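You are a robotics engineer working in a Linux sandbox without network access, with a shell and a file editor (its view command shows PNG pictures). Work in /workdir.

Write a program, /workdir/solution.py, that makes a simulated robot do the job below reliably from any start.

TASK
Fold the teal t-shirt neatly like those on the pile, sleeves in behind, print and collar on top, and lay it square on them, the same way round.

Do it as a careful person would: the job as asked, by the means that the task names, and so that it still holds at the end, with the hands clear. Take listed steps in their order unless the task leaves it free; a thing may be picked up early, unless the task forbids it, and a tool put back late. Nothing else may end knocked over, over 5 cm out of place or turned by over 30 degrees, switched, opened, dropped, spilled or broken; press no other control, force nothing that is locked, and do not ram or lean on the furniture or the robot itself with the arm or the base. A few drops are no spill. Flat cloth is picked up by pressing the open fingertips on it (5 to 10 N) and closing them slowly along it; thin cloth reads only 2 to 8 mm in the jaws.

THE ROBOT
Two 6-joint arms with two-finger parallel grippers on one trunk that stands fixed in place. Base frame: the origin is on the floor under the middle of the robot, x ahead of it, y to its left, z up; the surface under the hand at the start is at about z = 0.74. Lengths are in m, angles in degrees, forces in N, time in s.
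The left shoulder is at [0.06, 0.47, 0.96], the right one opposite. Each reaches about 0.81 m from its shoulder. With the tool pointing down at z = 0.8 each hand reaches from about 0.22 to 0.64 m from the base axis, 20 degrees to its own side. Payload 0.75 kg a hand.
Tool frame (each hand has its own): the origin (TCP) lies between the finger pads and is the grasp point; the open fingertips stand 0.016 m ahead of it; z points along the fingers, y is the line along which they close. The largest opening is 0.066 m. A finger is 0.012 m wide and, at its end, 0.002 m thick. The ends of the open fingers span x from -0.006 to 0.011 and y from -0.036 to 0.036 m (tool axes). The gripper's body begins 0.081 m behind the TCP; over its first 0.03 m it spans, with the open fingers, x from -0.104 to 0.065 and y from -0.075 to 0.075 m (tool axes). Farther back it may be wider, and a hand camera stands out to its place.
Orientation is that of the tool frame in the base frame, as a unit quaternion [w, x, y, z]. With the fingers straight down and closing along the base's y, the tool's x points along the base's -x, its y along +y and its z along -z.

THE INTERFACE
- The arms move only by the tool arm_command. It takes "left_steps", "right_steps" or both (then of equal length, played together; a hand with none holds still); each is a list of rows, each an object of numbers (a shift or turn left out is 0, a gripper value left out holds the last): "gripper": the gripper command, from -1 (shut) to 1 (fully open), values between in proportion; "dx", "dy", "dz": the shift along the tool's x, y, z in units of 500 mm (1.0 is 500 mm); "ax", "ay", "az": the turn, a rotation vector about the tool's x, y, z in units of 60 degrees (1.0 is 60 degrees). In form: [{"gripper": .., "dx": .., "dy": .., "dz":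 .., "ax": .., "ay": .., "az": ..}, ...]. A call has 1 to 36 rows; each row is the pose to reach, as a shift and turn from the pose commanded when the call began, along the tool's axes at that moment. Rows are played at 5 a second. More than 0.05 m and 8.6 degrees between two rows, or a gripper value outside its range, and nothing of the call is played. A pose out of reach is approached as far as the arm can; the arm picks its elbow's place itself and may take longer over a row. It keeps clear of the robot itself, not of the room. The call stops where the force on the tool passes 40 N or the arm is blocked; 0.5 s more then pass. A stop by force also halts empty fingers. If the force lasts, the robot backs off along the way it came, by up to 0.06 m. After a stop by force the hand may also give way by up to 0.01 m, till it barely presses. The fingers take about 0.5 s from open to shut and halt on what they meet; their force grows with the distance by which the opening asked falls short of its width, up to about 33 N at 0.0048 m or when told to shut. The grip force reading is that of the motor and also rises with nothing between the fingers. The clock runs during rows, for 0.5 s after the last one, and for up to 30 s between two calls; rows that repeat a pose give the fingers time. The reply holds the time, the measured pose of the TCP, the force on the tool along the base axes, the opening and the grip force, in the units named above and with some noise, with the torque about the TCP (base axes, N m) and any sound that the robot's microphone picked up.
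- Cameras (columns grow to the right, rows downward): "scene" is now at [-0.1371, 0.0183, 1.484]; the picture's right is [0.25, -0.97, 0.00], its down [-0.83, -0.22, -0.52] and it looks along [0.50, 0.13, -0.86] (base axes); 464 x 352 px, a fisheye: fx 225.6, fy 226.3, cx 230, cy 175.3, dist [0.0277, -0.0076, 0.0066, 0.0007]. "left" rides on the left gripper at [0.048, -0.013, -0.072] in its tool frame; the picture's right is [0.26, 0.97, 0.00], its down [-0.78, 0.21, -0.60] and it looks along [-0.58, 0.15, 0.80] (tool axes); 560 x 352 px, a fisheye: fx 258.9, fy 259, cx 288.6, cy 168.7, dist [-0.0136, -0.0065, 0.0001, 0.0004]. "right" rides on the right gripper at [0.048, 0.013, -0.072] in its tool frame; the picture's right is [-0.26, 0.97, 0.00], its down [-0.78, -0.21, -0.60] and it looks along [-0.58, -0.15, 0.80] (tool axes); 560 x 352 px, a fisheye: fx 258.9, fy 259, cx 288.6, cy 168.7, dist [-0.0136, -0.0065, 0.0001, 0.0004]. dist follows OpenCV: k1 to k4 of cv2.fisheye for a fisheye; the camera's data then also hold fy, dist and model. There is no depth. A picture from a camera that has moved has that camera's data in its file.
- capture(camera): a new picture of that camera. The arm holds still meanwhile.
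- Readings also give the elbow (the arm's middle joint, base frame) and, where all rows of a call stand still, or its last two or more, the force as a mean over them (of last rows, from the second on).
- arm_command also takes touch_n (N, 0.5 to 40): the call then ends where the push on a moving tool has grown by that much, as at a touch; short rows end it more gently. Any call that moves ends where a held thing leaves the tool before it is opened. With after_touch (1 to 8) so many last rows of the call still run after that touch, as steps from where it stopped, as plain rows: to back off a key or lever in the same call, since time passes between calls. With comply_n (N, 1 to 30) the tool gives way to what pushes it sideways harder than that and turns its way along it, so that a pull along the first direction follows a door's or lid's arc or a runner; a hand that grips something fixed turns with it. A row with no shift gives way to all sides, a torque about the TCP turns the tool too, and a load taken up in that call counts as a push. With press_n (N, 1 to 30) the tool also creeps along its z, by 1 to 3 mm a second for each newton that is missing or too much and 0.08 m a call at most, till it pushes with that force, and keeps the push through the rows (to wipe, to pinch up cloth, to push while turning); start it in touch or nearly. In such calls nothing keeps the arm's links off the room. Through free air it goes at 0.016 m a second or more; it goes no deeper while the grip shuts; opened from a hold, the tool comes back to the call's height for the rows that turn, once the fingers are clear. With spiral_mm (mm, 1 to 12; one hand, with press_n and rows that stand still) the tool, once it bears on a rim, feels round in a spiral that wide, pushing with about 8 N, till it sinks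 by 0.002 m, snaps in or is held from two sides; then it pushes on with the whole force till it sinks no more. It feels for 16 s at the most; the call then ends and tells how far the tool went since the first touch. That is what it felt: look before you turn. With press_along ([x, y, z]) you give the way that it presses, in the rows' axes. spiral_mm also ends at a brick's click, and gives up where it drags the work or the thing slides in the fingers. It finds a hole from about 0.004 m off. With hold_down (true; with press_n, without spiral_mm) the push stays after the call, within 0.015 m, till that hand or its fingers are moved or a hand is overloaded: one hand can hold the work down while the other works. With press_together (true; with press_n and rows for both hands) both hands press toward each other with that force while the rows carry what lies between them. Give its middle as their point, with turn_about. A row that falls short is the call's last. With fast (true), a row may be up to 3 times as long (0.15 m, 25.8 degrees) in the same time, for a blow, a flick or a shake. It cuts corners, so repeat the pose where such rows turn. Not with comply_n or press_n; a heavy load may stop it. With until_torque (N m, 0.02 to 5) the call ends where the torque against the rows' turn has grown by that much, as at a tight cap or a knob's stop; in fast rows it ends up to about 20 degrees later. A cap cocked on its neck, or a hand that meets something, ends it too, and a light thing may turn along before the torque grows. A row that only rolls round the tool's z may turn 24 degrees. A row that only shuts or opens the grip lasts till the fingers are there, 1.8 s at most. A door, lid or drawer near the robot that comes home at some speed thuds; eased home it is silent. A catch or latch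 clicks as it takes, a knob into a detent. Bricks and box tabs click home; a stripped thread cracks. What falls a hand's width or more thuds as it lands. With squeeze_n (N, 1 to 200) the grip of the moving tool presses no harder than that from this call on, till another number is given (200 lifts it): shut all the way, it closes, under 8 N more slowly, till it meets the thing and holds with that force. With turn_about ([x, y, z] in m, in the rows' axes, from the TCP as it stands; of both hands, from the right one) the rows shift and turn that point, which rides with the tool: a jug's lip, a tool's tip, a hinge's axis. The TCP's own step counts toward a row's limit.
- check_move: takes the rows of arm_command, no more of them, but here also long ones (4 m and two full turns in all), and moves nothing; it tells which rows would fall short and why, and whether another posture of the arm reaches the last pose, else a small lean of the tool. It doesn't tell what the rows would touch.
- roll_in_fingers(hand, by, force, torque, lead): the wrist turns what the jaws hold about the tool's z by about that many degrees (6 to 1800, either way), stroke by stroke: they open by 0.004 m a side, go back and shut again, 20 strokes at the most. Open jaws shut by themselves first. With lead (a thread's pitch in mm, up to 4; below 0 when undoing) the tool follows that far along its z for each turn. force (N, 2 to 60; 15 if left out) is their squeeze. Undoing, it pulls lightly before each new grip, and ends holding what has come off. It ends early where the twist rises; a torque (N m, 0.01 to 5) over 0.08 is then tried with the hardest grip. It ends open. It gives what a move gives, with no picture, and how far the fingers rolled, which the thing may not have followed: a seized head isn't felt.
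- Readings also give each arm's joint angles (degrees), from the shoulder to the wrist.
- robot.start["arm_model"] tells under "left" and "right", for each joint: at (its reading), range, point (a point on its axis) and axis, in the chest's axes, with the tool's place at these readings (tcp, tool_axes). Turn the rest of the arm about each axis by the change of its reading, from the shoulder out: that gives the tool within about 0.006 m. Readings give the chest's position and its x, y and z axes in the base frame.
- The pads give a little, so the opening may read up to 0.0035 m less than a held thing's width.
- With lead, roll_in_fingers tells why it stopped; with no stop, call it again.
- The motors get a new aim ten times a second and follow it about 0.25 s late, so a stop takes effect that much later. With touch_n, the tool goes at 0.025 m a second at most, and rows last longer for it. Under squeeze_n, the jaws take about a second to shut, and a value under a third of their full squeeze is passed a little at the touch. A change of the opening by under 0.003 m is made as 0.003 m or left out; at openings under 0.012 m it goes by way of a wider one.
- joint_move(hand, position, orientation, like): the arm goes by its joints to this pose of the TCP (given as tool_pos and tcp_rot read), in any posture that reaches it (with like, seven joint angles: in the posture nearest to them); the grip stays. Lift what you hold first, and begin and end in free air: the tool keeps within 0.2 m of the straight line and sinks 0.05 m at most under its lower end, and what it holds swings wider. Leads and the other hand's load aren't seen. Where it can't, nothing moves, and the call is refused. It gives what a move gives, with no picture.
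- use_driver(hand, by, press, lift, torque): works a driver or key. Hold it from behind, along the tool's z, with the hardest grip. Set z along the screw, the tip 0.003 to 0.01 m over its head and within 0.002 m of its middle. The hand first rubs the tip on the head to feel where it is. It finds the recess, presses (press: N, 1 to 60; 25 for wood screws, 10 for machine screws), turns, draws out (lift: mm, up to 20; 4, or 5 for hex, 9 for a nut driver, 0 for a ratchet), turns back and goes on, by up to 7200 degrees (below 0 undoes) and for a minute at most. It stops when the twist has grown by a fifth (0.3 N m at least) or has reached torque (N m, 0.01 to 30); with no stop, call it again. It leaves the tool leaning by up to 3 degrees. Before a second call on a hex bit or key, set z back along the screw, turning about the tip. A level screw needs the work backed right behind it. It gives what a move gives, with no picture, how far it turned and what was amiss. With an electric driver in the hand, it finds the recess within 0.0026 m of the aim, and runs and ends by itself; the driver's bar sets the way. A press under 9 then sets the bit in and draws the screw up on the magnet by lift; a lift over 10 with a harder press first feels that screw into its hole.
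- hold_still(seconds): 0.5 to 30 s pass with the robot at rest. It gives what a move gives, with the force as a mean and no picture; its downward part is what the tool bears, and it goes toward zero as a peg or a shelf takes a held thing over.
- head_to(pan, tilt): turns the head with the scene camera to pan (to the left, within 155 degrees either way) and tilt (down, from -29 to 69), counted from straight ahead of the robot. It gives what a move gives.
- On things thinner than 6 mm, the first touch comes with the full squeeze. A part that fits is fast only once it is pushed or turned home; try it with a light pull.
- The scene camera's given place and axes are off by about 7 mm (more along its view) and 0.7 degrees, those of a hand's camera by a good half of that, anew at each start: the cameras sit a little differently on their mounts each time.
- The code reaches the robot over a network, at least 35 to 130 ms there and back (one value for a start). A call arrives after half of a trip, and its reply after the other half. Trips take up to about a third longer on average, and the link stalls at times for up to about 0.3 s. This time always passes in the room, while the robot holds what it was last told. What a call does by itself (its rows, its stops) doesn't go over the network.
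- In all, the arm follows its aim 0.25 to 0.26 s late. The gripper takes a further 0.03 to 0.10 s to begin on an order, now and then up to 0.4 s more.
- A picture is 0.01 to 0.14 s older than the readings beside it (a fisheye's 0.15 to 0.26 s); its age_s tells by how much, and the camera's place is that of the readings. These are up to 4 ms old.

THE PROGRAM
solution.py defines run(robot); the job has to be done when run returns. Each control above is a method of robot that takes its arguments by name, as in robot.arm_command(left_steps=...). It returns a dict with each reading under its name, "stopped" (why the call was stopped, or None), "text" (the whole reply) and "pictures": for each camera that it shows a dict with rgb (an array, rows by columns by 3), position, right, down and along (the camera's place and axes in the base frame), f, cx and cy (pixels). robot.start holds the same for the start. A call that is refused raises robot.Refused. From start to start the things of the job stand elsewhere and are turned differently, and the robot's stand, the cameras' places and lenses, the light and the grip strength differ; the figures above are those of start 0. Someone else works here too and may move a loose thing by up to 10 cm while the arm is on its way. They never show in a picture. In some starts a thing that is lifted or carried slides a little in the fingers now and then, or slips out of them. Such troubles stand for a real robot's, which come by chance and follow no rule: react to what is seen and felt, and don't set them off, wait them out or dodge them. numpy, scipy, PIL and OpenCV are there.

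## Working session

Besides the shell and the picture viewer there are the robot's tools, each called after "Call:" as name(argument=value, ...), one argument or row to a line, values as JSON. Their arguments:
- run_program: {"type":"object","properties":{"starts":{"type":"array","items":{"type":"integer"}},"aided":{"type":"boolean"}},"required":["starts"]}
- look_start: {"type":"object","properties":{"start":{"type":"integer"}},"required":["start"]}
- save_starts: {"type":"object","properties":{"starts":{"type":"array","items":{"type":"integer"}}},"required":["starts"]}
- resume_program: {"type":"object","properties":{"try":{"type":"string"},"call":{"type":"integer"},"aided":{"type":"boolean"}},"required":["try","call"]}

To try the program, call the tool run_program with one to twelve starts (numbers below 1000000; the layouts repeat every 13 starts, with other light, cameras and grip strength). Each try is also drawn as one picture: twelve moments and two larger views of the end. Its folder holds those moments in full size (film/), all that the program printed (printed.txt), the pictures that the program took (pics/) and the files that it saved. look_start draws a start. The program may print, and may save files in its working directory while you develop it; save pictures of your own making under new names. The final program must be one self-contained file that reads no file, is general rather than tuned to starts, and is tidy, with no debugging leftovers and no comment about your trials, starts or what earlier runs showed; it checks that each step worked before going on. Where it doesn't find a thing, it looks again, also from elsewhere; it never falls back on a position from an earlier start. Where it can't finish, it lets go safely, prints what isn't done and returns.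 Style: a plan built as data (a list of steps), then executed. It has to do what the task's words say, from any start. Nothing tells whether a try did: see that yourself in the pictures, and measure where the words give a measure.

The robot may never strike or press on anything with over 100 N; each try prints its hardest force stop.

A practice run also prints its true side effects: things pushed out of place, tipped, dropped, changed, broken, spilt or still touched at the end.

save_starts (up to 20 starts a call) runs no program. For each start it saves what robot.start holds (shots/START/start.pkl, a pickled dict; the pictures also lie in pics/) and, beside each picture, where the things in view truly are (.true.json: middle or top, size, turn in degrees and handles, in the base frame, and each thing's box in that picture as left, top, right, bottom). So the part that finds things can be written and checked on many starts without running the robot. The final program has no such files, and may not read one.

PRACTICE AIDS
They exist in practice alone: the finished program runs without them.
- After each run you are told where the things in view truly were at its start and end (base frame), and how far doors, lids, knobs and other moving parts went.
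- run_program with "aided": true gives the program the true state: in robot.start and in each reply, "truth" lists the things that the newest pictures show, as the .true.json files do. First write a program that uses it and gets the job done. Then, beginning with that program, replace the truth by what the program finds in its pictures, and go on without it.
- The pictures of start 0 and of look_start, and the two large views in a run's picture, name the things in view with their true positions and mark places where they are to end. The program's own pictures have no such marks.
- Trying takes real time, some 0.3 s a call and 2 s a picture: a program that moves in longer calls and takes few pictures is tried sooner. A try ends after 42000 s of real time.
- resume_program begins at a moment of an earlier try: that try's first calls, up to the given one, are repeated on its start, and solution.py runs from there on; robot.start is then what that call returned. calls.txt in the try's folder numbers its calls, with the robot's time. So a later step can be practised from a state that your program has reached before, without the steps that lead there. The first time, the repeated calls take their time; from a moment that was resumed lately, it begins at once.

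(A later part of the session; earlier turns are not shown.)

View /workdir/dev/t.png

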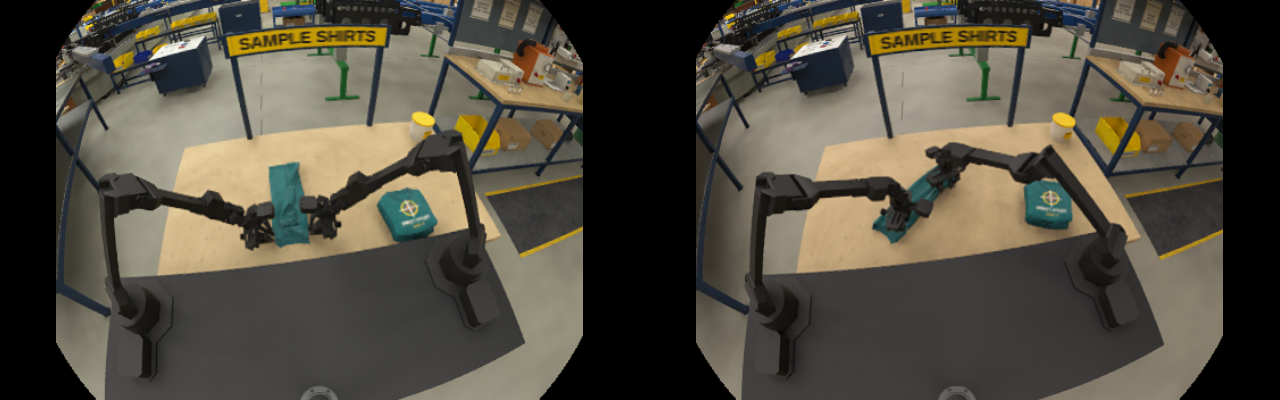

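```bash
cd /workdir; ls; ls dev; cat dev/p0_head.py dev/p1_vision.py
```

```text
dev
pics
runs
shots
solution.py
start0
all.png
cat.py
e1.py
e2.py
e3.py
e4.py
e5.py
e6.py
e7.py
fin.py
geo.py
lib0.py
mock.py
mock2.py
multi.py
p0_head.py
p1_vision.py
p2_motion.py
p3_old_tuck.py
p3_steps.py
pf.py
reach.py
sheet.py
t.png
t2.png
t3.png
t4.png
t5.png
tc.py
tops.py
tv1.py
tv2.py
v10.py
w10.py
w9.py
wbase.py
x1.py
"""Fold a flat t-shirt, sleeves behind and print on top, and lay it on the pile.

The shirt is slid to where both hands reach it, each side and then the lower half is folded
under, and the packet is drawn by one corner up on to the pile, which is then squared.
Shirt coordinates: u runs from the hem to the collar, v to the left of that; metres, degrees.
"""
from dataclasses import dataclass, replace

import cv2
import numpy as np
from scipy.ndimage import binary_fill_holes
from scipy.optimize import least_squares
from scipy.spatial.transform import Rotation

TABLE_Z = 0.742
PILE_HEIGHT = 0.059
SHIRT_LENGTH = 0.385
SHIRT_LEFT_HALF = [(0.0, 0.151), (0.228, 0.151), (0.220, 0.188), (0.304, 0.233),
                   (0.360, 0.120), (0.379, 0.070), (0.393, 0.050), (0.385, 0.030)]
SHOULDER_U = 0.37


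class Trouble(Exception):
    """A step did not go as planned."""


def heading(degrees):
    """Horizontal unit vector."""
    return np.array([np.cos(np.radians(degrees)), np.sin(np.radians(degrees))])


def bearing(vector):
    return np.degrees(np.arctan2(vector[1], vector[0]))


def wrap(degrees):
    return (degrees + 180) % 360 - 180


def turn(vector):
    """Rotation matrix of a rotation vector in degrees."""
    return Rotation.from_rotvec(vector, degrees=True).as_matrix()


def turn_vector(matrix):
    return Rotation.from_matrix(matrix).as_rotvec(degrees=True)


# ---------------------------------------------------------------- shapes

def clip_polygon(points, inside):
    """The part of a polygon where the linear function inside is positive."""
    kept = []
    for a, b in zip(points, np.roll(points, -1, axis=0)):
        fa, fb = inside(a), inside(b)
        if fa >= 0:
            kept.append(a)
        if fa * fb < 0:
            kept.append(a + (b - a) * fa / (fa - fb))
    return np.array(kept)


def distance_to_outline(points, polygon):
    sides = np.roll(polygon, -1, axis=0) - polygon
    offsets = points[:, None] - polygon
    along = np.clip((offsets * sides).sum(2) / ((sides ** 2).sum(1) + 1e-12), 0, 1)
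    return np.linalg.norm(offsets - along[..., None] * sides, axis=2).min(1)


@dataclass(frozen=True)
class Shirt:
    """A shirt on the table: its place, its folds (none by default) and its rim's heights."""
    x: float = 0.0
    y: float = 0.0
    yaw: float = 0.0
    left: float = 0.3
    right: float = 0.3
    left_flare: float = 0.0
    right_flare: float = 0.0
    length: float = SHIRT_LENGTH
    heights: tuple = (0.002,)

    @property
    def centre(self):
        return np.array([self.x, self.y])

    @property
    def up(self):
        return heading(self.yaw)

    @property
    def across(self):
        return heading(self.yaw + 90)

    @property
    def bottom(self):
        return SHIRT_LENGTH - self.length

    def at(self, u, v):
        return self.centre + self.up * (u - SHIRT_LENGTH + self.length / 2) + self.across * v

    def side(self, sign, u):
        """v of the left (sign 1) or right (sign -1) fold at u."""
        width, flare = (self.left, self.left_flare) if sign > 0 else (self.right, self.right_flare)
        return sign * (width + flare * (u - SHIRT_LENGTH + self.length / 2))

    def moved(self, centre, yaw):
        return replace(self, x=centre[0], y=centre[1], yaw=yaw)

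    def outline(self):
        points = np.array(SHIRT_LEFT_HALF + [(u, -v) for u, v in SHIRT_LEFT_HALF[::-1]])
        points[points[:, 0] == 0, 0] = min(self.bottom, 0)
        points = clip_polygon(points, lambda p: self.side(1, p[0]) - p[1])
        points = clip_polygon(points, lambda p: p[1] - self.side(-1, p[0]))
        points = clip_polygon(points, lambda p: p[0] - self.bottom)
        return np.array([self.at(u, v) for u, v in points])


FLAT = Shirt()
PILE = Shirt(left=0.085, right=0.085, length=0.18, heights=(0.012, PILE_HEIGHT - 0.01))


# ---------------------------------------------------------------- seeing

MAP_ORIGIN = np.array([0.20, -0.74])
MAP_SIZE = (370, 620)
MAP_STEP = 0.002


class Camera:
    """The fisheye of one picture, with a correction (shift, turn) of its given pose."""

    def __init__(self, picture, correction):
        self.picture = picture
        self.position = np.array(picture["position"]) + correction[:3]
        axes = np.array([picture[name] for name in ("right", "down", "along")])
        self.axes = axes @ turn(correction[3:]).T

    def project(self, points):
        x, y, z = np.moveaxis((points - self.position) @ self.axes.T, -1, 0)
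        radius = np.hypot(x, y) + 1e-12
        angle = np.arctan2(radius, z)
        pic = self.picture
        scale = angle * np.polyval([*pic["dist"][::-1], 1], angle ** 2) / radius
        return np.stack([pic["cx"] + pic["f"] * scale * x, pic["cy"] + pic["fy"] * scale * y], -1)

    def sample(self, points):
        pixels = self.project(points).astype(np.float32)
        return cv2.remap(np.float32(self.picture["rgb"]), pixels, None, cv2.INTER_CUBIC)


def disc(radius):
    size = 2 * round(radius / MAP_STEP) + 1
    return cv2.getStructuringElement(cv2.MORPH_ELLIPSE, (size, size))


def grown(mask, radius):
    """A mask of the map grown by radius, or shrunk if that is negative."""
    operation = cv2.dilate if radius > 0 else cv2.erode
    return operation(np.uint8(mask), disc(abs(radius))) > 0


def large_parts(mask, area):
    _, labels, stats, _ = cv2.connectedComponentsWithStats(np.uint8(mask))
    return mask & (stats[labels, cv2.CC_STAT_AREA] * MAP_STEP ** 2 > area)


def map_points(mask):
    return MAP_ORIGIN + np.argwhere(mask)[:, ::-1] * MAP_STEP


class View:
    """A picture redrawn as a map of the table: where there is cloth, print and bare table."""

    def __init__(self, camera):
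        self.camera = camera
        x, y = np.meshgrid(*(MAP_ORIGIN[i] + MAP_STEP * np.arange(MAP_SIZE[i]) for i in (0, 1)))
        rgb = camera.sample(np.dstack([x, y, np.full_like(x, TABLE_Z)]))
        red, green, blue = np.moveaxis(rgb, -1, 0)
        tealish = (green > 1.4 * red + 8) & (abs(blue - green) < 0.3 * green)
        woody = (red > 1.1 * blue) & (green > np.percentile(green, 45))
        if min(tealish.sum(), woody.sum()) < 1000:
            raise Trouble("no teal cloth is in view")
        colours = np.array([np.median(rgb[tealish], axis=0), np.median(rgb[woody], axis=0)])
        teal, wood = np.moveaxis(rgb @ np.linalg.pinv(colours), -1, 0)
        plain = (teal > wood) & ((teal > 0.45) | (teal > np.maximum(3 * wood, 0.2)))
        plain = grown(grown(plain, -0.002), 0.002)
        self.cloth = binary_fill_holes(plain)
        self.bare = large_parts((wood > np.maximum(teal, 0.4)) & ~self.cloth, 0.008)
        self.ink = np.clip(wood - 0.12, 0, 1) * ~grown(self.bare, 0.008)
        rim = self.cloth & grown(~self.cloth, 0.002)
        self.rim = map_points(rim & grown(self.bare, 0.004))

    def on_map(self, points, height):
        """Where points at a height over the table appear on the map."""
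        eye = self.camera.position
        return eye[:2] + (points - eye[:2]) * (eye[2] - TABLE_Z) / (eye[2] - TABLE_Z - height)

    def silhouette(self, shirt):
        outline = shirt.outline()
        levels = [self.on_map(outline, height) for height in shirt.heights]
        if len(levels) == 1:
            return levels[0]
        points = np.vstack(levels)
        return points[cv2.convexHull(np.float32(points), returnPoints=False)[:, 0]]

    def mask(self, shirt):
        corners = np.int32((self.silhouette(shirt) - MAP_ORIGIN) / MAP_STEP * 16)
        return cv2.fillPoly(np.zeros(MAP_SIZE[::-1], np.uint8), [corners], 1, shift=4) > 0

    def search(self, shirt, yaws, hidden):
        """The place and yaw at which the shape best covers cloth and leaves the table bare."""
        def coarse(image):
            return cv2.resize(np.float32(image), None, fx=0.25, fy=0.25, interpolation=cv2.INTER_AREA)

        evidence = coarse((np.float32(self.cloth) - self.bare) * ~hidden)
        middle = np.array(MAP_SIZE) // 8
        start = MAP_ORIGIN + middle * 4 * MAP_STEP
        found = []
        for yaw in yaws:
            inside = self.mask(shirt.moved(start, yaw))
            pattern = coarse(2.0 * inside - grown(inside, 0.03))
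            score = cv2.filter2D(evidence, -1, pattern, anchor=tuple(middle.tolist()),
                                 borderType=cv2.BORDER_CONSTANT)
            _, best, _, place = cv2.minMaxLoc(score)
            found.append((best, shirt.moved(MAP_ORIGIN + np.array(place) * 4 * MAP_STEP, yaw)))
        return max(found, key=lambda item: item[0])[1]

    def refine(self, shirt, free, hidden):
        """Fit the shape to the cloth's rim. Each entry of free names fields that vary together."""
        groups = [("x",), ("y",), ("yaw",), *free]
        spread = np.array([0.05, 0.05, 20] + [0.2 if "flare" in g[0] else 0.03 for g in free])

        def varied(changes):
            values = {name: getattr(shirt, name) + change
                      for group, change in zip(groups, changes * spread) for name in group}
            return replace(shirt, **values)

        cells = np.int32(np.round((self.rim - MAP_ORIGIN) / MAP_STEP))
        rim = self.rim[~hidden[cells[:, 1], cells[:, 0]]]
        changes = np.zeros(len(groups))
        for reach, softness in ((0.035, 0.008), (0.015, 0.003)):
            near = rim[distance_to_outline(rim, self.silhouette(varied(changes))) < reach][::2]
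            changes = least_squares(
                lambda c: np.append(distance_to_outline(near, self.silhouette(varied(c))), 0.005 * c),
                changes, loss="cauchy", f_scale=softness, xtol=1e-3, max_nfev=25).x
        return varied(changes)

    def misfit(self, shirt, hidden):
        """Share of the shape that is seen as cloth, and the area (m2) lacking or sticking out."""
        inside = self.mask(shirt)
        lacking = grown(inside, -0.012) & self.bare
        beyond = grown(inside, 0.06) & ~grown(inside, 0.014) & self.cloth & ~hidden
        seen = (inside & self.cloth).sum() / max(inside.sum(), 1)
        return seen, (lacking.sum() + beyond.sum()) * MAP_STEP ** 2

    def print_centre(self, shirt, height):
        """The middle of the print on a shirt whose top lies at that height, or None."""
        weights = self.ink * self.mask(shirt)
        if weights.sum() < 30:
            return None
        point = np.average(map_points(weights > 0), axis=0, weights=weights[weights > 0])
        eye = self.camera.position
        return eye[:2] + (point - eye[:2]) * (eye[2] - TABLE_Z - height) / (eye[2] - TABLE_Z)
```

```bash
cd /workdir; cat dev/p2_motion.py dev/p3_steps.py
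```

```text
# ---------------------------------------------------------------- moving

HANDS = ("left", "right")
SHOULDERS = {"left": np.array([0.06, 0.47, 0.96]), "right": np.array([0.06, -0.47, 0.96])}
UPPER_ARM, FOREARM, WRIST_TO_TIP = 0.306, 0.300, 0.216
UPPER_ARM_LOWEST = np.radians(81)
FINGERS_DOWN = np.diag([-1.0, 1.0, -1.0])
TCP_TO_TIP = np.array([0.0025, 0.0, 0.016])
WIDE = 0.066


@dataclass(frozen=True)
class Pose:
    """The fingertips' middle, its height over the table, and the hand's yaw, lean and opening.

    At yaw 0 the fingers close along y and the hand's camera is on the robot's side.
    The lean is a horizontal vector: its length in degrees, the way in which the fingers point.
    """
    place: np.ndarray
    height: float
    yaw: float
    lean: np.ndarray = (0.0, 0.0)
    opening: float = 0.04

    @property
    def axes(self):
        return turn([self.lean[1], -self.lean[0], 0]) @ turn([0, 0, self.yaw]) @ FINGERS_DOWN

    @property
    def tip(self):
        return np.append(self.place, TABLE_Z + self.height)

    @property
    def tcp(self):
        return self.tip - self.axes @ TCP_TO_TIP

    def but(self, shift=(0, 0), rise=0.0, tilt=(0, 0), **changes):
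        """A copy that is shifted, raised, leant further, or has other fields."""
        moved = replace(self, place=np.add(self.place, shift), height=self.height + rise,
                        lean=np.add(self.lean, tilt))
        return replace(moved, **changes)

    def toward(self, other, share):
        return Pose(*(np.add(mine, share * np.subtract(theirs, mine))
                      for mine, theirs in zip(vars(self).values(), vars(other).values())))


def wrist(pose):
    return pose.tip - WRIST_TO_TIP * pose.axes[:, 2]


def reach_to_spare(hand, pose):
    """How much farther from its shoulder the wrist could go, horizontally."""
    x, y, z = wrist(pose) - SHOULDERS[hand]
    elbow_z = UPPER_ARM * np.cos(UPPER_ARM_LOWEST)
    if z > 2 * elbow_z:
        farthest = np.sqrt((UPPER_ARM + FOREARM - 0.002) ** 2 - z ** 2)
    else:
        farthest = UPPER_ARM * np.sin(UPPER_ARM_LOWEST) + np.sqrt(FOREARM ** 2 - (z - elbow_z) ** 2)
    return farthest - np.hypot(x, y)


def within_reach(hand, pose, level=False, spare=0.01):
    """The pose, leant as little as its reach needs; with level, both tips stay equally high."""
    away = heading(bearing(wrist(pose) - SHOULDERS[hand]))
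    if level:
        away = heading(pose.yaw) * np.sign(heading(pose.yaw) @ away)
    for degrees in range(0, 45, 2):
        leant = pose.but(tilt=away * degrees)
        if reach_to_spare(hand, leant) >= spare:
            return leant
    raise Trouble(f"a place is out of the {hand} hand's reach")


class Arms:
    """Moves the hands through poses and keeps track of what they were last told."""

    def __init__(self, robot):
        self.robot = robot
        self.reply = robot.start
        self.aim = {hand: self.measured(hand, near_yaw=0) for hand in HANDS}

    def measured(self, hand, near_yaw=None):
        w, x, y, z = self.reply[f"{hand}_tcp_rot"]
        axes = Rotation.from_quat([x, y, z, w]).as_matrix()
        tip = np.array(self.reply[f"{hand}_tool_pos"]) + axes @ TCP_TO_TIP
        lean = heading(bearing(axes[:, 2])) * np.degrees(np.arccos(min(-axes[2, 2], 1)))
        yaw = bearing(-(turn([-lean[1], lean[0], 0]) @ axes)[:, 0])
        near_yaw = self.aim[hand].yaw if near_yaw is None else near_yaw
        return Pose(tip[:2], tip[2] - TABLE_Z, near_yaw + wrap(yaw - near_yaw), lean,
                    self.reply[f"{hand}_width"])

    def move(self, *stages, step=0.04):
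        """Go through the stages, each a dict of poses by hand, by at most step metres a row."""
        last = {hand: self.aim[hand] for hand in stages[0]}
        rows = []
        for stage in stages:
            stage = {hand: within_reach(hand, pose, spare=0.006) for hand, pose in stage.items()}
            count = 1
            for hand, pose in stage.items():
                angle = np.hypot(pose.yaw - last[hand].yaw, np.linalg.norm(pose.lean - last[hand].lean))
                count = max(count, np.linalg.norm(pose.tip - last[hand].tip) / step, angle / 7.5)
            count = int(np.ceil(count))
            rows += [{hand: last[hand].toward(pose, (i + 1) / count) for hand, pose in stage.items()}
                     for i in range(count)]
            last = stage
        for first in range(0, len(rows), 36):
            self.play(rows[first:first + 36])

    def play(self, rows):
        steps = {f"{hand}_steps": [self.row(hand, row[hand]) for row in rows] for hand in rows[0]}
        self.reply = self.robot.arm_command(**steps)
        self.aim.update(rows[-1])
        short = [f"{key}: {value}" for key, value in self.reply.items() if "out of reach" in key]
        if self.reply["stopped"] or short:
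            for hand in rows[0]:
                self.aim[hand] = self.measured(hand)
            raise Trouble(self.reply["stopped"] or short[0])

    def row(self, hand, pose):
        axes = self.aim[hand].axes
        shift = axes.T @ (pose.tcp - self.aim[hand].tcp) / 0.5
        rotation = turn_vector(axes.T @ pose.axes) / 60
        gripper = np.clip(2 * pose.opening / WIDE - 1, -1, 1)
        return dict(zip(("dx", "dy", "dz", "ax", "ay", "az", "gripper"),
                        map(float, [*shift, *rotation, gripper])))

    def push(self, hand):
        return self.reply[f"{hand}_contact_force"][2]

    def holds(self, hand):
        return self.reply[f"{hand}_width"] > 0.0012


def each(poses, **changes):
    """The same change to the pose of every hand."""
    return {hand: pose.but(**changes) for hand, pose in poses.items()}



# ---------------------------------------------------------------- the job

STRIP_HALF_WIDTH = 0.088
PAR = dict(flip_open=0.05, flip_end=0.58, flip_top=0.32, flip_tilt=0, hem_in=0.012, hem_end=0.062, sleeve_end=0.022, side_arc=0.85, iron=0.0,
           half_u=0.345, half_end=0.07, half_arc=0.85, half_open=0.05)
DRAG = dict(height=0.10, opening=0.06, inside=0.015, overshoot=0.01, push_height=0.03, push=-0.006)
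NOTHING = np.zeros(MAP_SIZE[::-1], bool)
RESTING = {"left": Pose(np.array([0.36, 0.31]), 0.15, 0), "right": Pose(np.array([0.40, -0.25]), 0.17, 0)}
SIDES = {"left": 1, "right": -1}


class Job:
    """What is known of the shirt and the pile, and the actions that change it."""

    def __init__(self, robot):
        self.robot = robot
        self.arms = Arms(robot)
        self.correction = np.zeros(6)
        self.view = self.shirt = self.pile = None
        self.free = []

    def look(self):
        picture = self.robot.capture(camera="scene")["pictures"]["scene"]
        self.view = View(Camera(picture, self.correction))
        return self.view

    def find_shirt(self, yaws=None):
        view = self.look()
        hidden = grown(view.mask(self.pile), 0.016) if self.pile else NOTHING
        yaws = self.shirt.yaw + np.arange(-24, 25, 8) if yaws is None else yaws
        self.shirt = view.refine(view.search(self.shirt, yaws, hidden), self.free, hidden)
        note("shirt", self.shirt, view.misfit(self.shirt, hidden))

    def find_pile(self):
        hidden = grown(self.view.mask(self.shirt), 0.01)
        self.pile = self.view.refine(self.view.search(PILE, range(-36, 37, 9), hidden), [], hidden)
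        note("pile", self.pile, self.view.misfit(self.pile, hidden))

    def survey(self):
        self.robot.head_to(pan=-10, tilt=52)
        self.shirt = FLAT
        self.find_shirt(range(-180, 180, 12))
        self.calibrate()
        self.find_pile()

    def rest(self, **yaws):
        self.arms.move({hand: RESTING[hand].but(yaw=yaw) for hand, yaw in yaws.items()}, step=0.048)

    def press(self, poses, force):
        """Set the open fingertips on the cloth with about that force; returns the poses told."""
        arms = self.arms
        poses = {hand: within_reach(hand, pose, level=True, spare=0.015) for hand, pose in poses.items()}
        arms.move(each(poses, rise=0.07), each(poses, rise=0.018))
        idle = {hand: arms.push(hand) for hand in poses}
        poses = {hand: pose.but(shift=np.clip(pose.place - arms.measured(hand).place, -0.008, 0.008), rise=-0.009)
                 for hand, pose in poses.items()}
        for _ in range(5):
            arms.move(poses, step=0.015)
            lacking = {hand: force + idle[hand] - arms.push(hand) for hand in poses}
            if max(lacking.values()) < 1.5:
                return poses
            poses = {hand: pose.but(rise=-np.clip(lacking[hand] / 1000, 0, 0.006)) for hand, pose in poses.items()}
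        raise Trouble("the fingers do not meet the table")

    def pinch(self, poses):
        """Pinch up the cloth; returns the poses at which the shut fingers touch the table."""
        arms = self.arms
        for force in (6.5, 8, 9):
            pressed = self.press(poses, force)
            floors = {hand: arms.measured(hand).height for hand in poses}
            arms.move(each(pressed, opening=0))
            if all(map(arms.holds, poses)):
                return {hand: pressed[hand].but(place=pose.place, height=floors[hand], opening=0)
                        for hand, pose in poses.items()}
            arms.move(pressed, each(pressed, height=0.04))
        raise Trouble("the fingers do not catch the cloth")

    def slide(self, centre, yaw, holds, bulge=(0, 0), opening=0.04):
        """Press on the shirt at holds (u, v, the hand's yaw on it) and slide it over the table."""
        start = self.shirt

        def on(shirt, spread, heights):
            poses = {}
            for hand, (u, v, hand_yaw) in holds.items():
                place = shirt.centre + (shirt.at(u, v) - shirt.centre) * (1 + spread)
                pose = Pose(place, heights[hand], shirt.yaw + hand_yaw, opening=opening)
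                poses[hand] = within_reach(hand, pose, level=True, spare=0.015)
            return poses

        pressed = self.press(on(start, 0, dict.fromkeys(holds, 0.003)), 4.5)
        heights = {hand: pose.height + 0.002 for hand, pose in pressed.items()}
        stages = []
        count = max(abs(yaw - start.yaw) / 14, np.linalg.norm(centre - start.centre) / 0.07, 1)
        for share in np.linspace(0, 1, int(np.ceil(count)) + 1)[1:]:
            place = start.centre + (centre - start.centre) * share + np.sin(np.pi * share) * np.array(bulge)
            shirt = start.moved(place, start.yaw + (yaw - start.yaw) * share)
            stages.append(on(shirt, 0.03 + 0.03 * share, heights))
        self.arms.move(*stages)
        self.arms.move(each(stages[-1], height=0.06), step=0.03)
        self.shirt = shirt

    def turn_shirt(self):
        self.slide(np.array([0.46, 0.02]), 93, {"left": (0.26, 0.125, 0), "right": (0.10, -0.09, -30)}, (0.02, 0.04))
        self.rest(left=-90, right=90)
        self.find_shirt()

    def lengthwise_grips(self, collar, hem, lean=0):
        """Both hands at points (u, v) of the shirt, closing across it."""
        shirt = self.shirt
        return {"left": Pose(shirt.at(*collar), 0, shirt.yaw - 180, -lean * shirt.up),
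                "right": Pose(shirt.at(*hem), 0, shirt.yaw, lean * shirt.up)}

    def flip_over(self):
        """Lift the near fold line till the shirt hangs, and lay it down print under, side on top."""
        shirt, arms = self.shirt, self.arms
        held = self.pinch(self.lengthwise_grips((0.335, 0.076), (0.035, 0.07), 20))
        held = {hand: pose.but(shift=shirt.up * 0.002 * SIDES[hand]) for hand, pose in held.items()}
        start, end = shirt.at(0.19, 0.073)[0], PAR["flip_end"]

        def at(x, rise, tilt=0, opening=0):
            return each(held, shift=(x - start, 0), rise=rise, tilt=(-tilt, 0), opening=opening)

        top, tilt = PAR["flip_top"], PAR["flip_tilt"]
        arms.move(at(start, 0.03), at(start - 0.02, 0.17), at(0.25, top))
        peek(self)
        arms.move(at(0.31, 0.275), at(0.35, 0.22), at(0.43, 0.17), at(end - 0.02, 0.025, tilt), at(end, 0.003, tilt), step=0.025)
        peek(self)
        arms.move(at(end, 0.003, tilt, PAR["flip_open"]), at(end, 0.06, tilt, PAR["flip_open"]), step=0.03)
        self.rest(left=-90, right=90)
        self.shirt = replace(shirt, x=end - 0.075, right=STRIP_HALF_WIDTH, heights=(0.005,))
        self.free = [("right",), ("right_flare",)]
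        self.find_shirt()

    def carry_over(self, held, ends, arc, opening, iron=0.0):
        """Carry pinched cloth along half circles to the ends, and let it go there."""
        def at(angle):
            return {hand: pose.but(shift=(ends[hand] - pose.place) * (1 - np.cos(angle)) / 2,
                                   rise=0.004 + arc * np.sin(angle) * np.linalg.norm(ends[hand] - pose.place) / 2)
                    for hand, pose in held.items()}

        self.arms.move(*map(at, np.linspace(0, np.pi, 11)[1:]), step=0.03)
        peek(self)
        opened = each(at(np.pi), opening=opening)
        way = heading(bearing(ends["right"] - held["right"].place))
        ironed = [each(opened, shift=way * iron)] if iron else []
        self.arms.move(opened, *ironed, each(opened, shift=way * iron, rise=0.06), step=0.03)

    def fold_side(self):
        shirt = self.shirt
        held = self.pinch(self.lengthwise_grips((0.285, 0.20), (0.03, 0.151 - PAR["hem_in"])))
        ends = {"left": shirt.at(0.287, PAR["sleeve_end"]), "right": shirt.at(0.028, PAR["hem_end"])}
        self.carry_over(held, ends, PAR["side_arc"], 0.05, PAR["iron"])
        self.rest(left=-181, right=-36)
        self.shirt = replace(shirt, left=STRIP_HALF_WIDTH, right=STRIP_HALF_WIDTH, right_flare=0, heights=(0.008,))
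        self.free = [("left", "right"), ("left_flare", "right_flare")]
        self.find_shirt()

    def turn_strip(self):
        self.slide(np.array([0.45, 0.0]), 182, {"left": (0.32, -0.045, -270), "right": (0.10, 0.04, -126)}, (0, -0.01))
        self.arms.move({hand: Pose(np.array([0.42, 0.2 * side]), 0.12, -90 * side, (0, -25 * side)) for hand, side in SIDES.items()})
        self.find_shirt()

    def fold_half(self):
        shirt = self.shirt
        grips = {hand: Pose(shirt.at(PAR["half_u"], -0.063 * side), 0.003, shirt.yaw - 180 - 90 * side, 35 * side * shirt.across)
                 for hand, side in SIDES.items()}
        held = self.pinch(grips)
        ends = {hand: shirt.at(PAR["half_end"], -0.066 * side) for hand, side in SIDES.items()}
        self.carry_over(held, ends, PAR["half_arc"], PAR["half_open"])
        self.rest(left=-90, right=30)
        self.shirt = replace(shirt.moved(shirt.at(0.1, 0), shirt.yaw - 180), length=0.19, left_flare=0, right_flare=0, heights=(0.012,))
        self.free = [("left", "right"), ("length",)]
        self.find_shirt()

    def bring_to_pile(self):
        pile, shirt = self.pile, self.shirt
        goal = pile.centre + pile.up * 0.24 + pile.across * 0.2
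        self.slide(goal, pile.yaw + 0.1 * (pile.yaw - shirt.yaw), {"right": (SHIRT_LENGTH - shirt.length / 2 - 0.02, 0, 25)}, opening=WIDE)
        self.arms.move({"right": Pose(pile.centre + pile.up * 0.22 - pile.across * 0.06, 0.16, pile.yaw - 48)})
        self.find_shirt()
        self.find_pile()

    def drag_on_pile(self):
        pile, shirt, arms = self.pile, self.shirt, self.arms
        corner = shirt.at(shirt.bottom, -shirt.right)
        inward = heading(bearing(shirt.centre - corner))
        grip = Pose(corner + inward * DRAG["inside"], 0.003, bearing(inward) - 90, opening=DRAG["opening"])
        held = self.pinch({"right": grip})["right"]
        back = heading(bearing(inward) + pile.yaw - shirt.yaw)
        goal = pile.centre + pile.up * 0.0124 - back * (np.linalg.norm(shirt.centre - corner) - 0.012 + DRAG["overshoot"])
        end = Pose(goal, PILE_HEIGHT + 0.016, bearing(back) - 90, opening=0)
        high = DRAG["height"]
        arms.move({"right": held.but(height=0.04)}, {"right": held.but(height=high)}, step=0.02)
        arms.move({"right": end.but(shift=back * 0.07, height=high)}, {"right": end}, step=0.02)
        peek(self)
        arms.move({"right": end.but(opening=0.03)}, {"right": end.but(opening=0.03, height=0.15)})

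    def square_pile(self):
        pile, arms = self.pile, self.arms
        inward = heading(pile.yaw + 45)
        corner = pile.centre + pile.up * (0.0124 - 0.095) - pile.across * 0.088
        home = Pose(corner + inward * (0.0245 + DRAG["push"]), DRAG["push_height"], pile.yaw + 45, opening=WIDE)
        start = home.but(shift=-inward * 0.035)
        arms.move({"right": start.but(height=0.15)}, {"right": start})
        arms.move({"right": home}, {"right": home}, step=0.01)
        arms.move({"right": home.but(shift=-inward * 0.025)}, {"right": home.but(shift=-inward * 0.025, height=0.15)}, step=0.03)
```

```bash
cd /workdir; cat dev/wbase.py dev/w10.py dev/v10.py; cat dev/mock2.py; cat dev/tc.py
```

```text
import json,traceback
def note(*a):
    with open('log.txt','a') as f:
        print(*[(f"xy=({x.x:.3f},{x.y:.3f}) yaw={x.yaw:.1f} l={x.left:.3f} r={x.right:.3f} fl={x.left_flare:.3f} fr={x.right_flare:.3f} len={x.length:.3f}" if isinstance(x,Shirt) else np.round(x,4) if isinstance(x,(tuple,np.ndarray)) else x) for x in a],file=f)
class Spy:
    def __init__(s,r): s.r=r; s.start=r.start; s.Refused=r.Refused; s.truth=[]; s.n=0
    def __getattr__(s,k): return getattr(s.r,k)
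    def capture(s,camera):
        o=s.r.capture(camera=camera); s.truth=o.get('truth',[])
        with open('caps.jsonl','a') as f: print(json.dumps(dict(cam=camera,truth=s.truth,**{k:v for k,v in o.items() if k.endswith(('tool_pos','tcp_rot','width','time_s'))})),file=f)
        for t in s.truth:
            if t['name']=='teal t-shirt' and camera=='scene': note('TRUTH',t['own_corners'],t['neck'],'top',t['top_z'])
        note('TOP',*[(*t['centre'],t['yaw']+90) for t in sorted(s.truth,key=lambda t:-t['centre'][2]) if t['name'].startswith('folded')])
        return o
_play=Arms.play
def play(s,rows):
    try: _play(s,rows)
    finally:
        note(f" t={s.reply['time_s']:.1f}",*[f"{h[0]} aim={np.round(rows[-1][h].place,3)} h={rows[-1][h].height:.3f} err={np.round((s.measured(h).tip-rows[-1][h].tip)*1000).astype(int)} Fz={s.reply[h+'_contact_force'][2]} w={s.reply[h+'_width']}" for h in rows[0]])
Arms.play=play
def peek(job): job.robot.capture(camera='scene')
def overview(job,yaw):
    p=Pose(np.zeros(2),0,yaw,heading(yaw+180)*12,WIDE); cam=p.tcp+p.axes@np.array([0.048,0.013,-0.072])
    job.arms.move({'right':p.but(shift=job.pile.centre-cam[:2],height=0.82+0.38-cam[2])},step=0.045)
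    job.robot.capture(camera='right'); peek(job)
def true_pile(job):
    p=[x for x in job.robot.truth if x['name'].startswith('folded') and x['centre'][2]>0.78]
    if p: note('PILE',*p[0]['centre'][:2],p[0]['yaw']+90)
OFFS={38: [-0.0086, 0.0075], 32: [0.0037, 0.0175], 26: [0.0119, 0.0054], 36: [0.0073, 0.0136], 31: [0.0114, 0.0042], 35: [0.0055, 0.011], 37: [0.0165, -0.0053], 27: [0.0143, 0.0115], 29: [0.0042, 0.0066], 34: [0.0039, 0.0129], 28: [0.003, -0.004], 30: [0.0068, 0.0118]}
def overview(job,yaw):
    p=Pose(np.zeros(2),0,yaw,heading(yaw+180)*12,WIDE); cam=p.tcp+p.axes@np.array([0.048,0.013,-0.072])
    job.arms.move({'right':p.but(shift=job.pile.centre-0.04*job.pile.up-cam[:2],height=0.82+0.36-cam[2])},step=0.045)
    job.robot.capture(camera='right'); peek(job)
def calibrate(job):
    T=[t for t in job.robot.truth if t['name']=='teal t-shirt'][0]; c=np.array(T['own_corners'])[:,:2]
    e=job.shirt.centre-((c[0]+c[1])/2+T['neck'][:2])/2; job.correction[:2]-=e; note('offset',e)
    true_pile(job); job.find_shirt()
Job.calibrate=calibrate
def layout(robot):
    T=[t for t in robot.start['truth'] if t['name']=='teal t-shirt'][0]
    LAY=[(0.423,0.035),(0.453,0.061),(0.423,0.016),(0.474,-0.041),(0.495,-0.087),(0.484,0.015),(0.426,-0.061),(0.441,-0.047),(0.433,-0.077),(0.433,-0.076),(0.428,0.04),(0.502,-0.089),(0.401,0.07)]
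    return int(np.argmin([np.hypot(T['centre'][0]-a,T['centre'][1]-b) for a,b in LAY]))
def run(robot):
    job=Job(Spy(robot)); k=layout(robot)
    PAR.update([dict(),dict(flip_open=0.025,flip_end=0.56),dict(flip_tilt=12,flip_end=0.56,flip_top=0.30)][k%3])
    PAR.update([dict(),dict(iron=0.025),dict(hem_in=0.02,hem_end=0.06,sleeve_end=0.012,iron=0.025),dict(hem_in=0.005,hem_end=0.045,side_arc=1.0)][k%4])
    PAR.update([dict(),dict(half_u=0.355,half_end=0.06,half_arc=0.7,half_open=0.03)][k//2%2])
    DRAG.update(height=(0.11,0.125,0.14)[k%3]); note('variant',k,PAR,DRAG)
    try:
        for f in (job.survey,job.turn_shirt,job.flip_over,job.fold_side,job.turn_strip,job.fold_half,job.bring_to_pile,job.drag_on_pile,lambda:overview(job,job.pile.yaw)):
            note('==',f.__name__); f()
    except (Trouble,robot.Refused) as e: print('ABORT',f.__name__,str(e)[-110:]); note(traceback.format_exc())
import sys,pickle,json,os,numpy as np
from scipy.spatial.transform import Rotation as Rot
L={}; exec(open('/workdir/dev/lib0.py').read(),L)
G={'__name__':'__main__'}; exec(compile(open('/workdir/solution.py').read(),'sol','exec'),G)
if not os.environ.get('V'): G['note']=lambda *a:None
class Mock:
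    class Refused(Exception): pass
    def __init__(s,k):
        s.k=k; s.start=pickle.load(open(f'/workdir/shots/{k}/start.pkl','rb')); s.tr=json.load(open(f'/workdir/shots/{k}/pics/000_scene.true.json'))['things']; s.start['truth']=s.tr
        s.st=dict(s.start); s.st['stopped']=None; s.n=0; s.t=0; s.q={}
        s.c={h:(np.array(s.st[h+'_tool_pos']),L['quat_R'](s.st[h+'_tcp_rot'])) for h in ('left','right')}
    def head_to(s,**k): return s.st
    def capture(s,**k): return dict(s.st,truth=s.tr)
    def arm_command(s,**kw):
        s.n+=1; s.t+=0.6+0.2*max(len(v) for k,v in kw.items() if k.endswith('steps'))
        for h in ('left','right'):
            if h+'_steps' not in kw: continue
            p0,R0=s.c[h]; pp,Rp=p0,R0; msg=None
            for i,r in enumerate(kw[h+'_steps']):
                p=p0+R0@np.array([r['dx'],r['dy'],r['dz']])*0.5; R=R0@Rot.from_rotvec(np.array([r['ax'],r['ay'],r['az']])*np.radians(60)).as_matrix()
                dv=np.degrees(Rot.from_matrix(Rp.T@R).as_rotvec()); dp=np.linalg.norm(p-pp)
                if dp>0.05 or np.linalg.norm(dv)>8.6: msg=('step',dp,dv)
                q=L['ik'](h,p,R)
                if q is None: msg=('far',np.round(p,3))
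                elif (q<L['LO']+2).any() or (q>L['HI']-2).any() or (h in s.q and abs(q-s.q[h]).max()>45): msg=('limit',np.round(p,3),np.round(q))
                if q is not None: s.q[h]=q
                pp,Rp=p,R
            if msg:
                f=sys._getframe(); ls=[]
                while f:
                    if f.f_code.co_filename=='sol' and f.f_code.co_name not in('play','move','run'): ls.append(f'{f.f_code.co_name}:{f.f_lineno}')
                    f=f.f_back
                print(s.k,h,msg,ls)
            s.c[h]=(p,R); s.st[h+'_tool_pos']=list(p); s.st[h+'_tcp_rot']=list(np.roll(Rot.from_matrix(R).as_quat(),1)); s.st[h+'_contact_force']=[0,0,max(0,(0.745-(p+R@[0.0025,0,0.016])[2])*1000)]; s.st[h+'_width']=max(0.004,(r['gripper']+1)*0.033)
        return dict(s.st)
J=G['Job']; fs=J.find_shirt; fp=J.find_pile
def find_shirt(j,yaws=None):
    if yaws is not None: return fs(j,yaws)
    if 80<j.shirt.yaw<100: j.shirt=j.shirt.moved(j.shirt.centre,91)
J.find_shirt=find_shirt; J.find_pile=lambda j: j.pile or fp(j)
os.chdir('/tmp')
for k in map(int,sys.argv[1:]):
    m=Mock(k); G['run'](m); print(k,'time',round(m.t),end='; ')
import json,glob,sys,numpy as np,cv2
exec(open('p0_head.py').read()+open('p1_vision.py').read()+open('p2_motion.py').read())
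from geo import load,save
def pic(f):
    j=json.load(open(f.replace('.png','.json'))); j=j.get('camera',j); d=dict(j); d['rgb']=cv2.imread(f)[...,::-1].copy(); return d
def data(run):
    fs=sorted(glob.glob(run+'/pics/*_scene.png'))[1:]
    caps=[c for c in map(json.loads,open(run+'/caps.jsonl')) if c['cam']=='scene']
    return [(pic(f),c) for f,c in zip(fs,caps)]
def tips(c,hand):
    w,x,y,z=c[hand+'_tcp_rot']; R=Rotation.from_quat([x,y,z,w]).as_matrix(); p=np.array(c[hand+'_tool_pos'])
    return p,R
if __name__=='__main__':
    rows=[]
    for run in sorted(glob.glob('/workdir/runs/009*'))[:6]:
        D=data(run); ims=[]
        for P,c in D[2:4]:
            cam=Camera(P,np.zeros(6))
            for hand in HANDS:
                p,R=tips(c,hand); T=np.array([p+R@[0.0025,s*0.034,0.016] for s in (1,-1)]); uv=cam.project(T); m=np.int32(uv.mean(0))
                im=cv2.resize(P['rgb'][m[1]-30:m[1]+14,m[0]-24:m[0]+24],None,fx=5,fy=5,interpolation=cv2.INTER_CUBIC)
                for q in uv: cv2.circle(im,tuple(np.int32((q-m+[24,30]+0.5)*5)),2,(255,0,0),-1)
                ims.append(im)
        rows.append(np.hstack(ims))
    save('t.png',np.vstack([np.hstack(rows[i:i+2]) for i in (0,2,4)])[:,:1920])
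```

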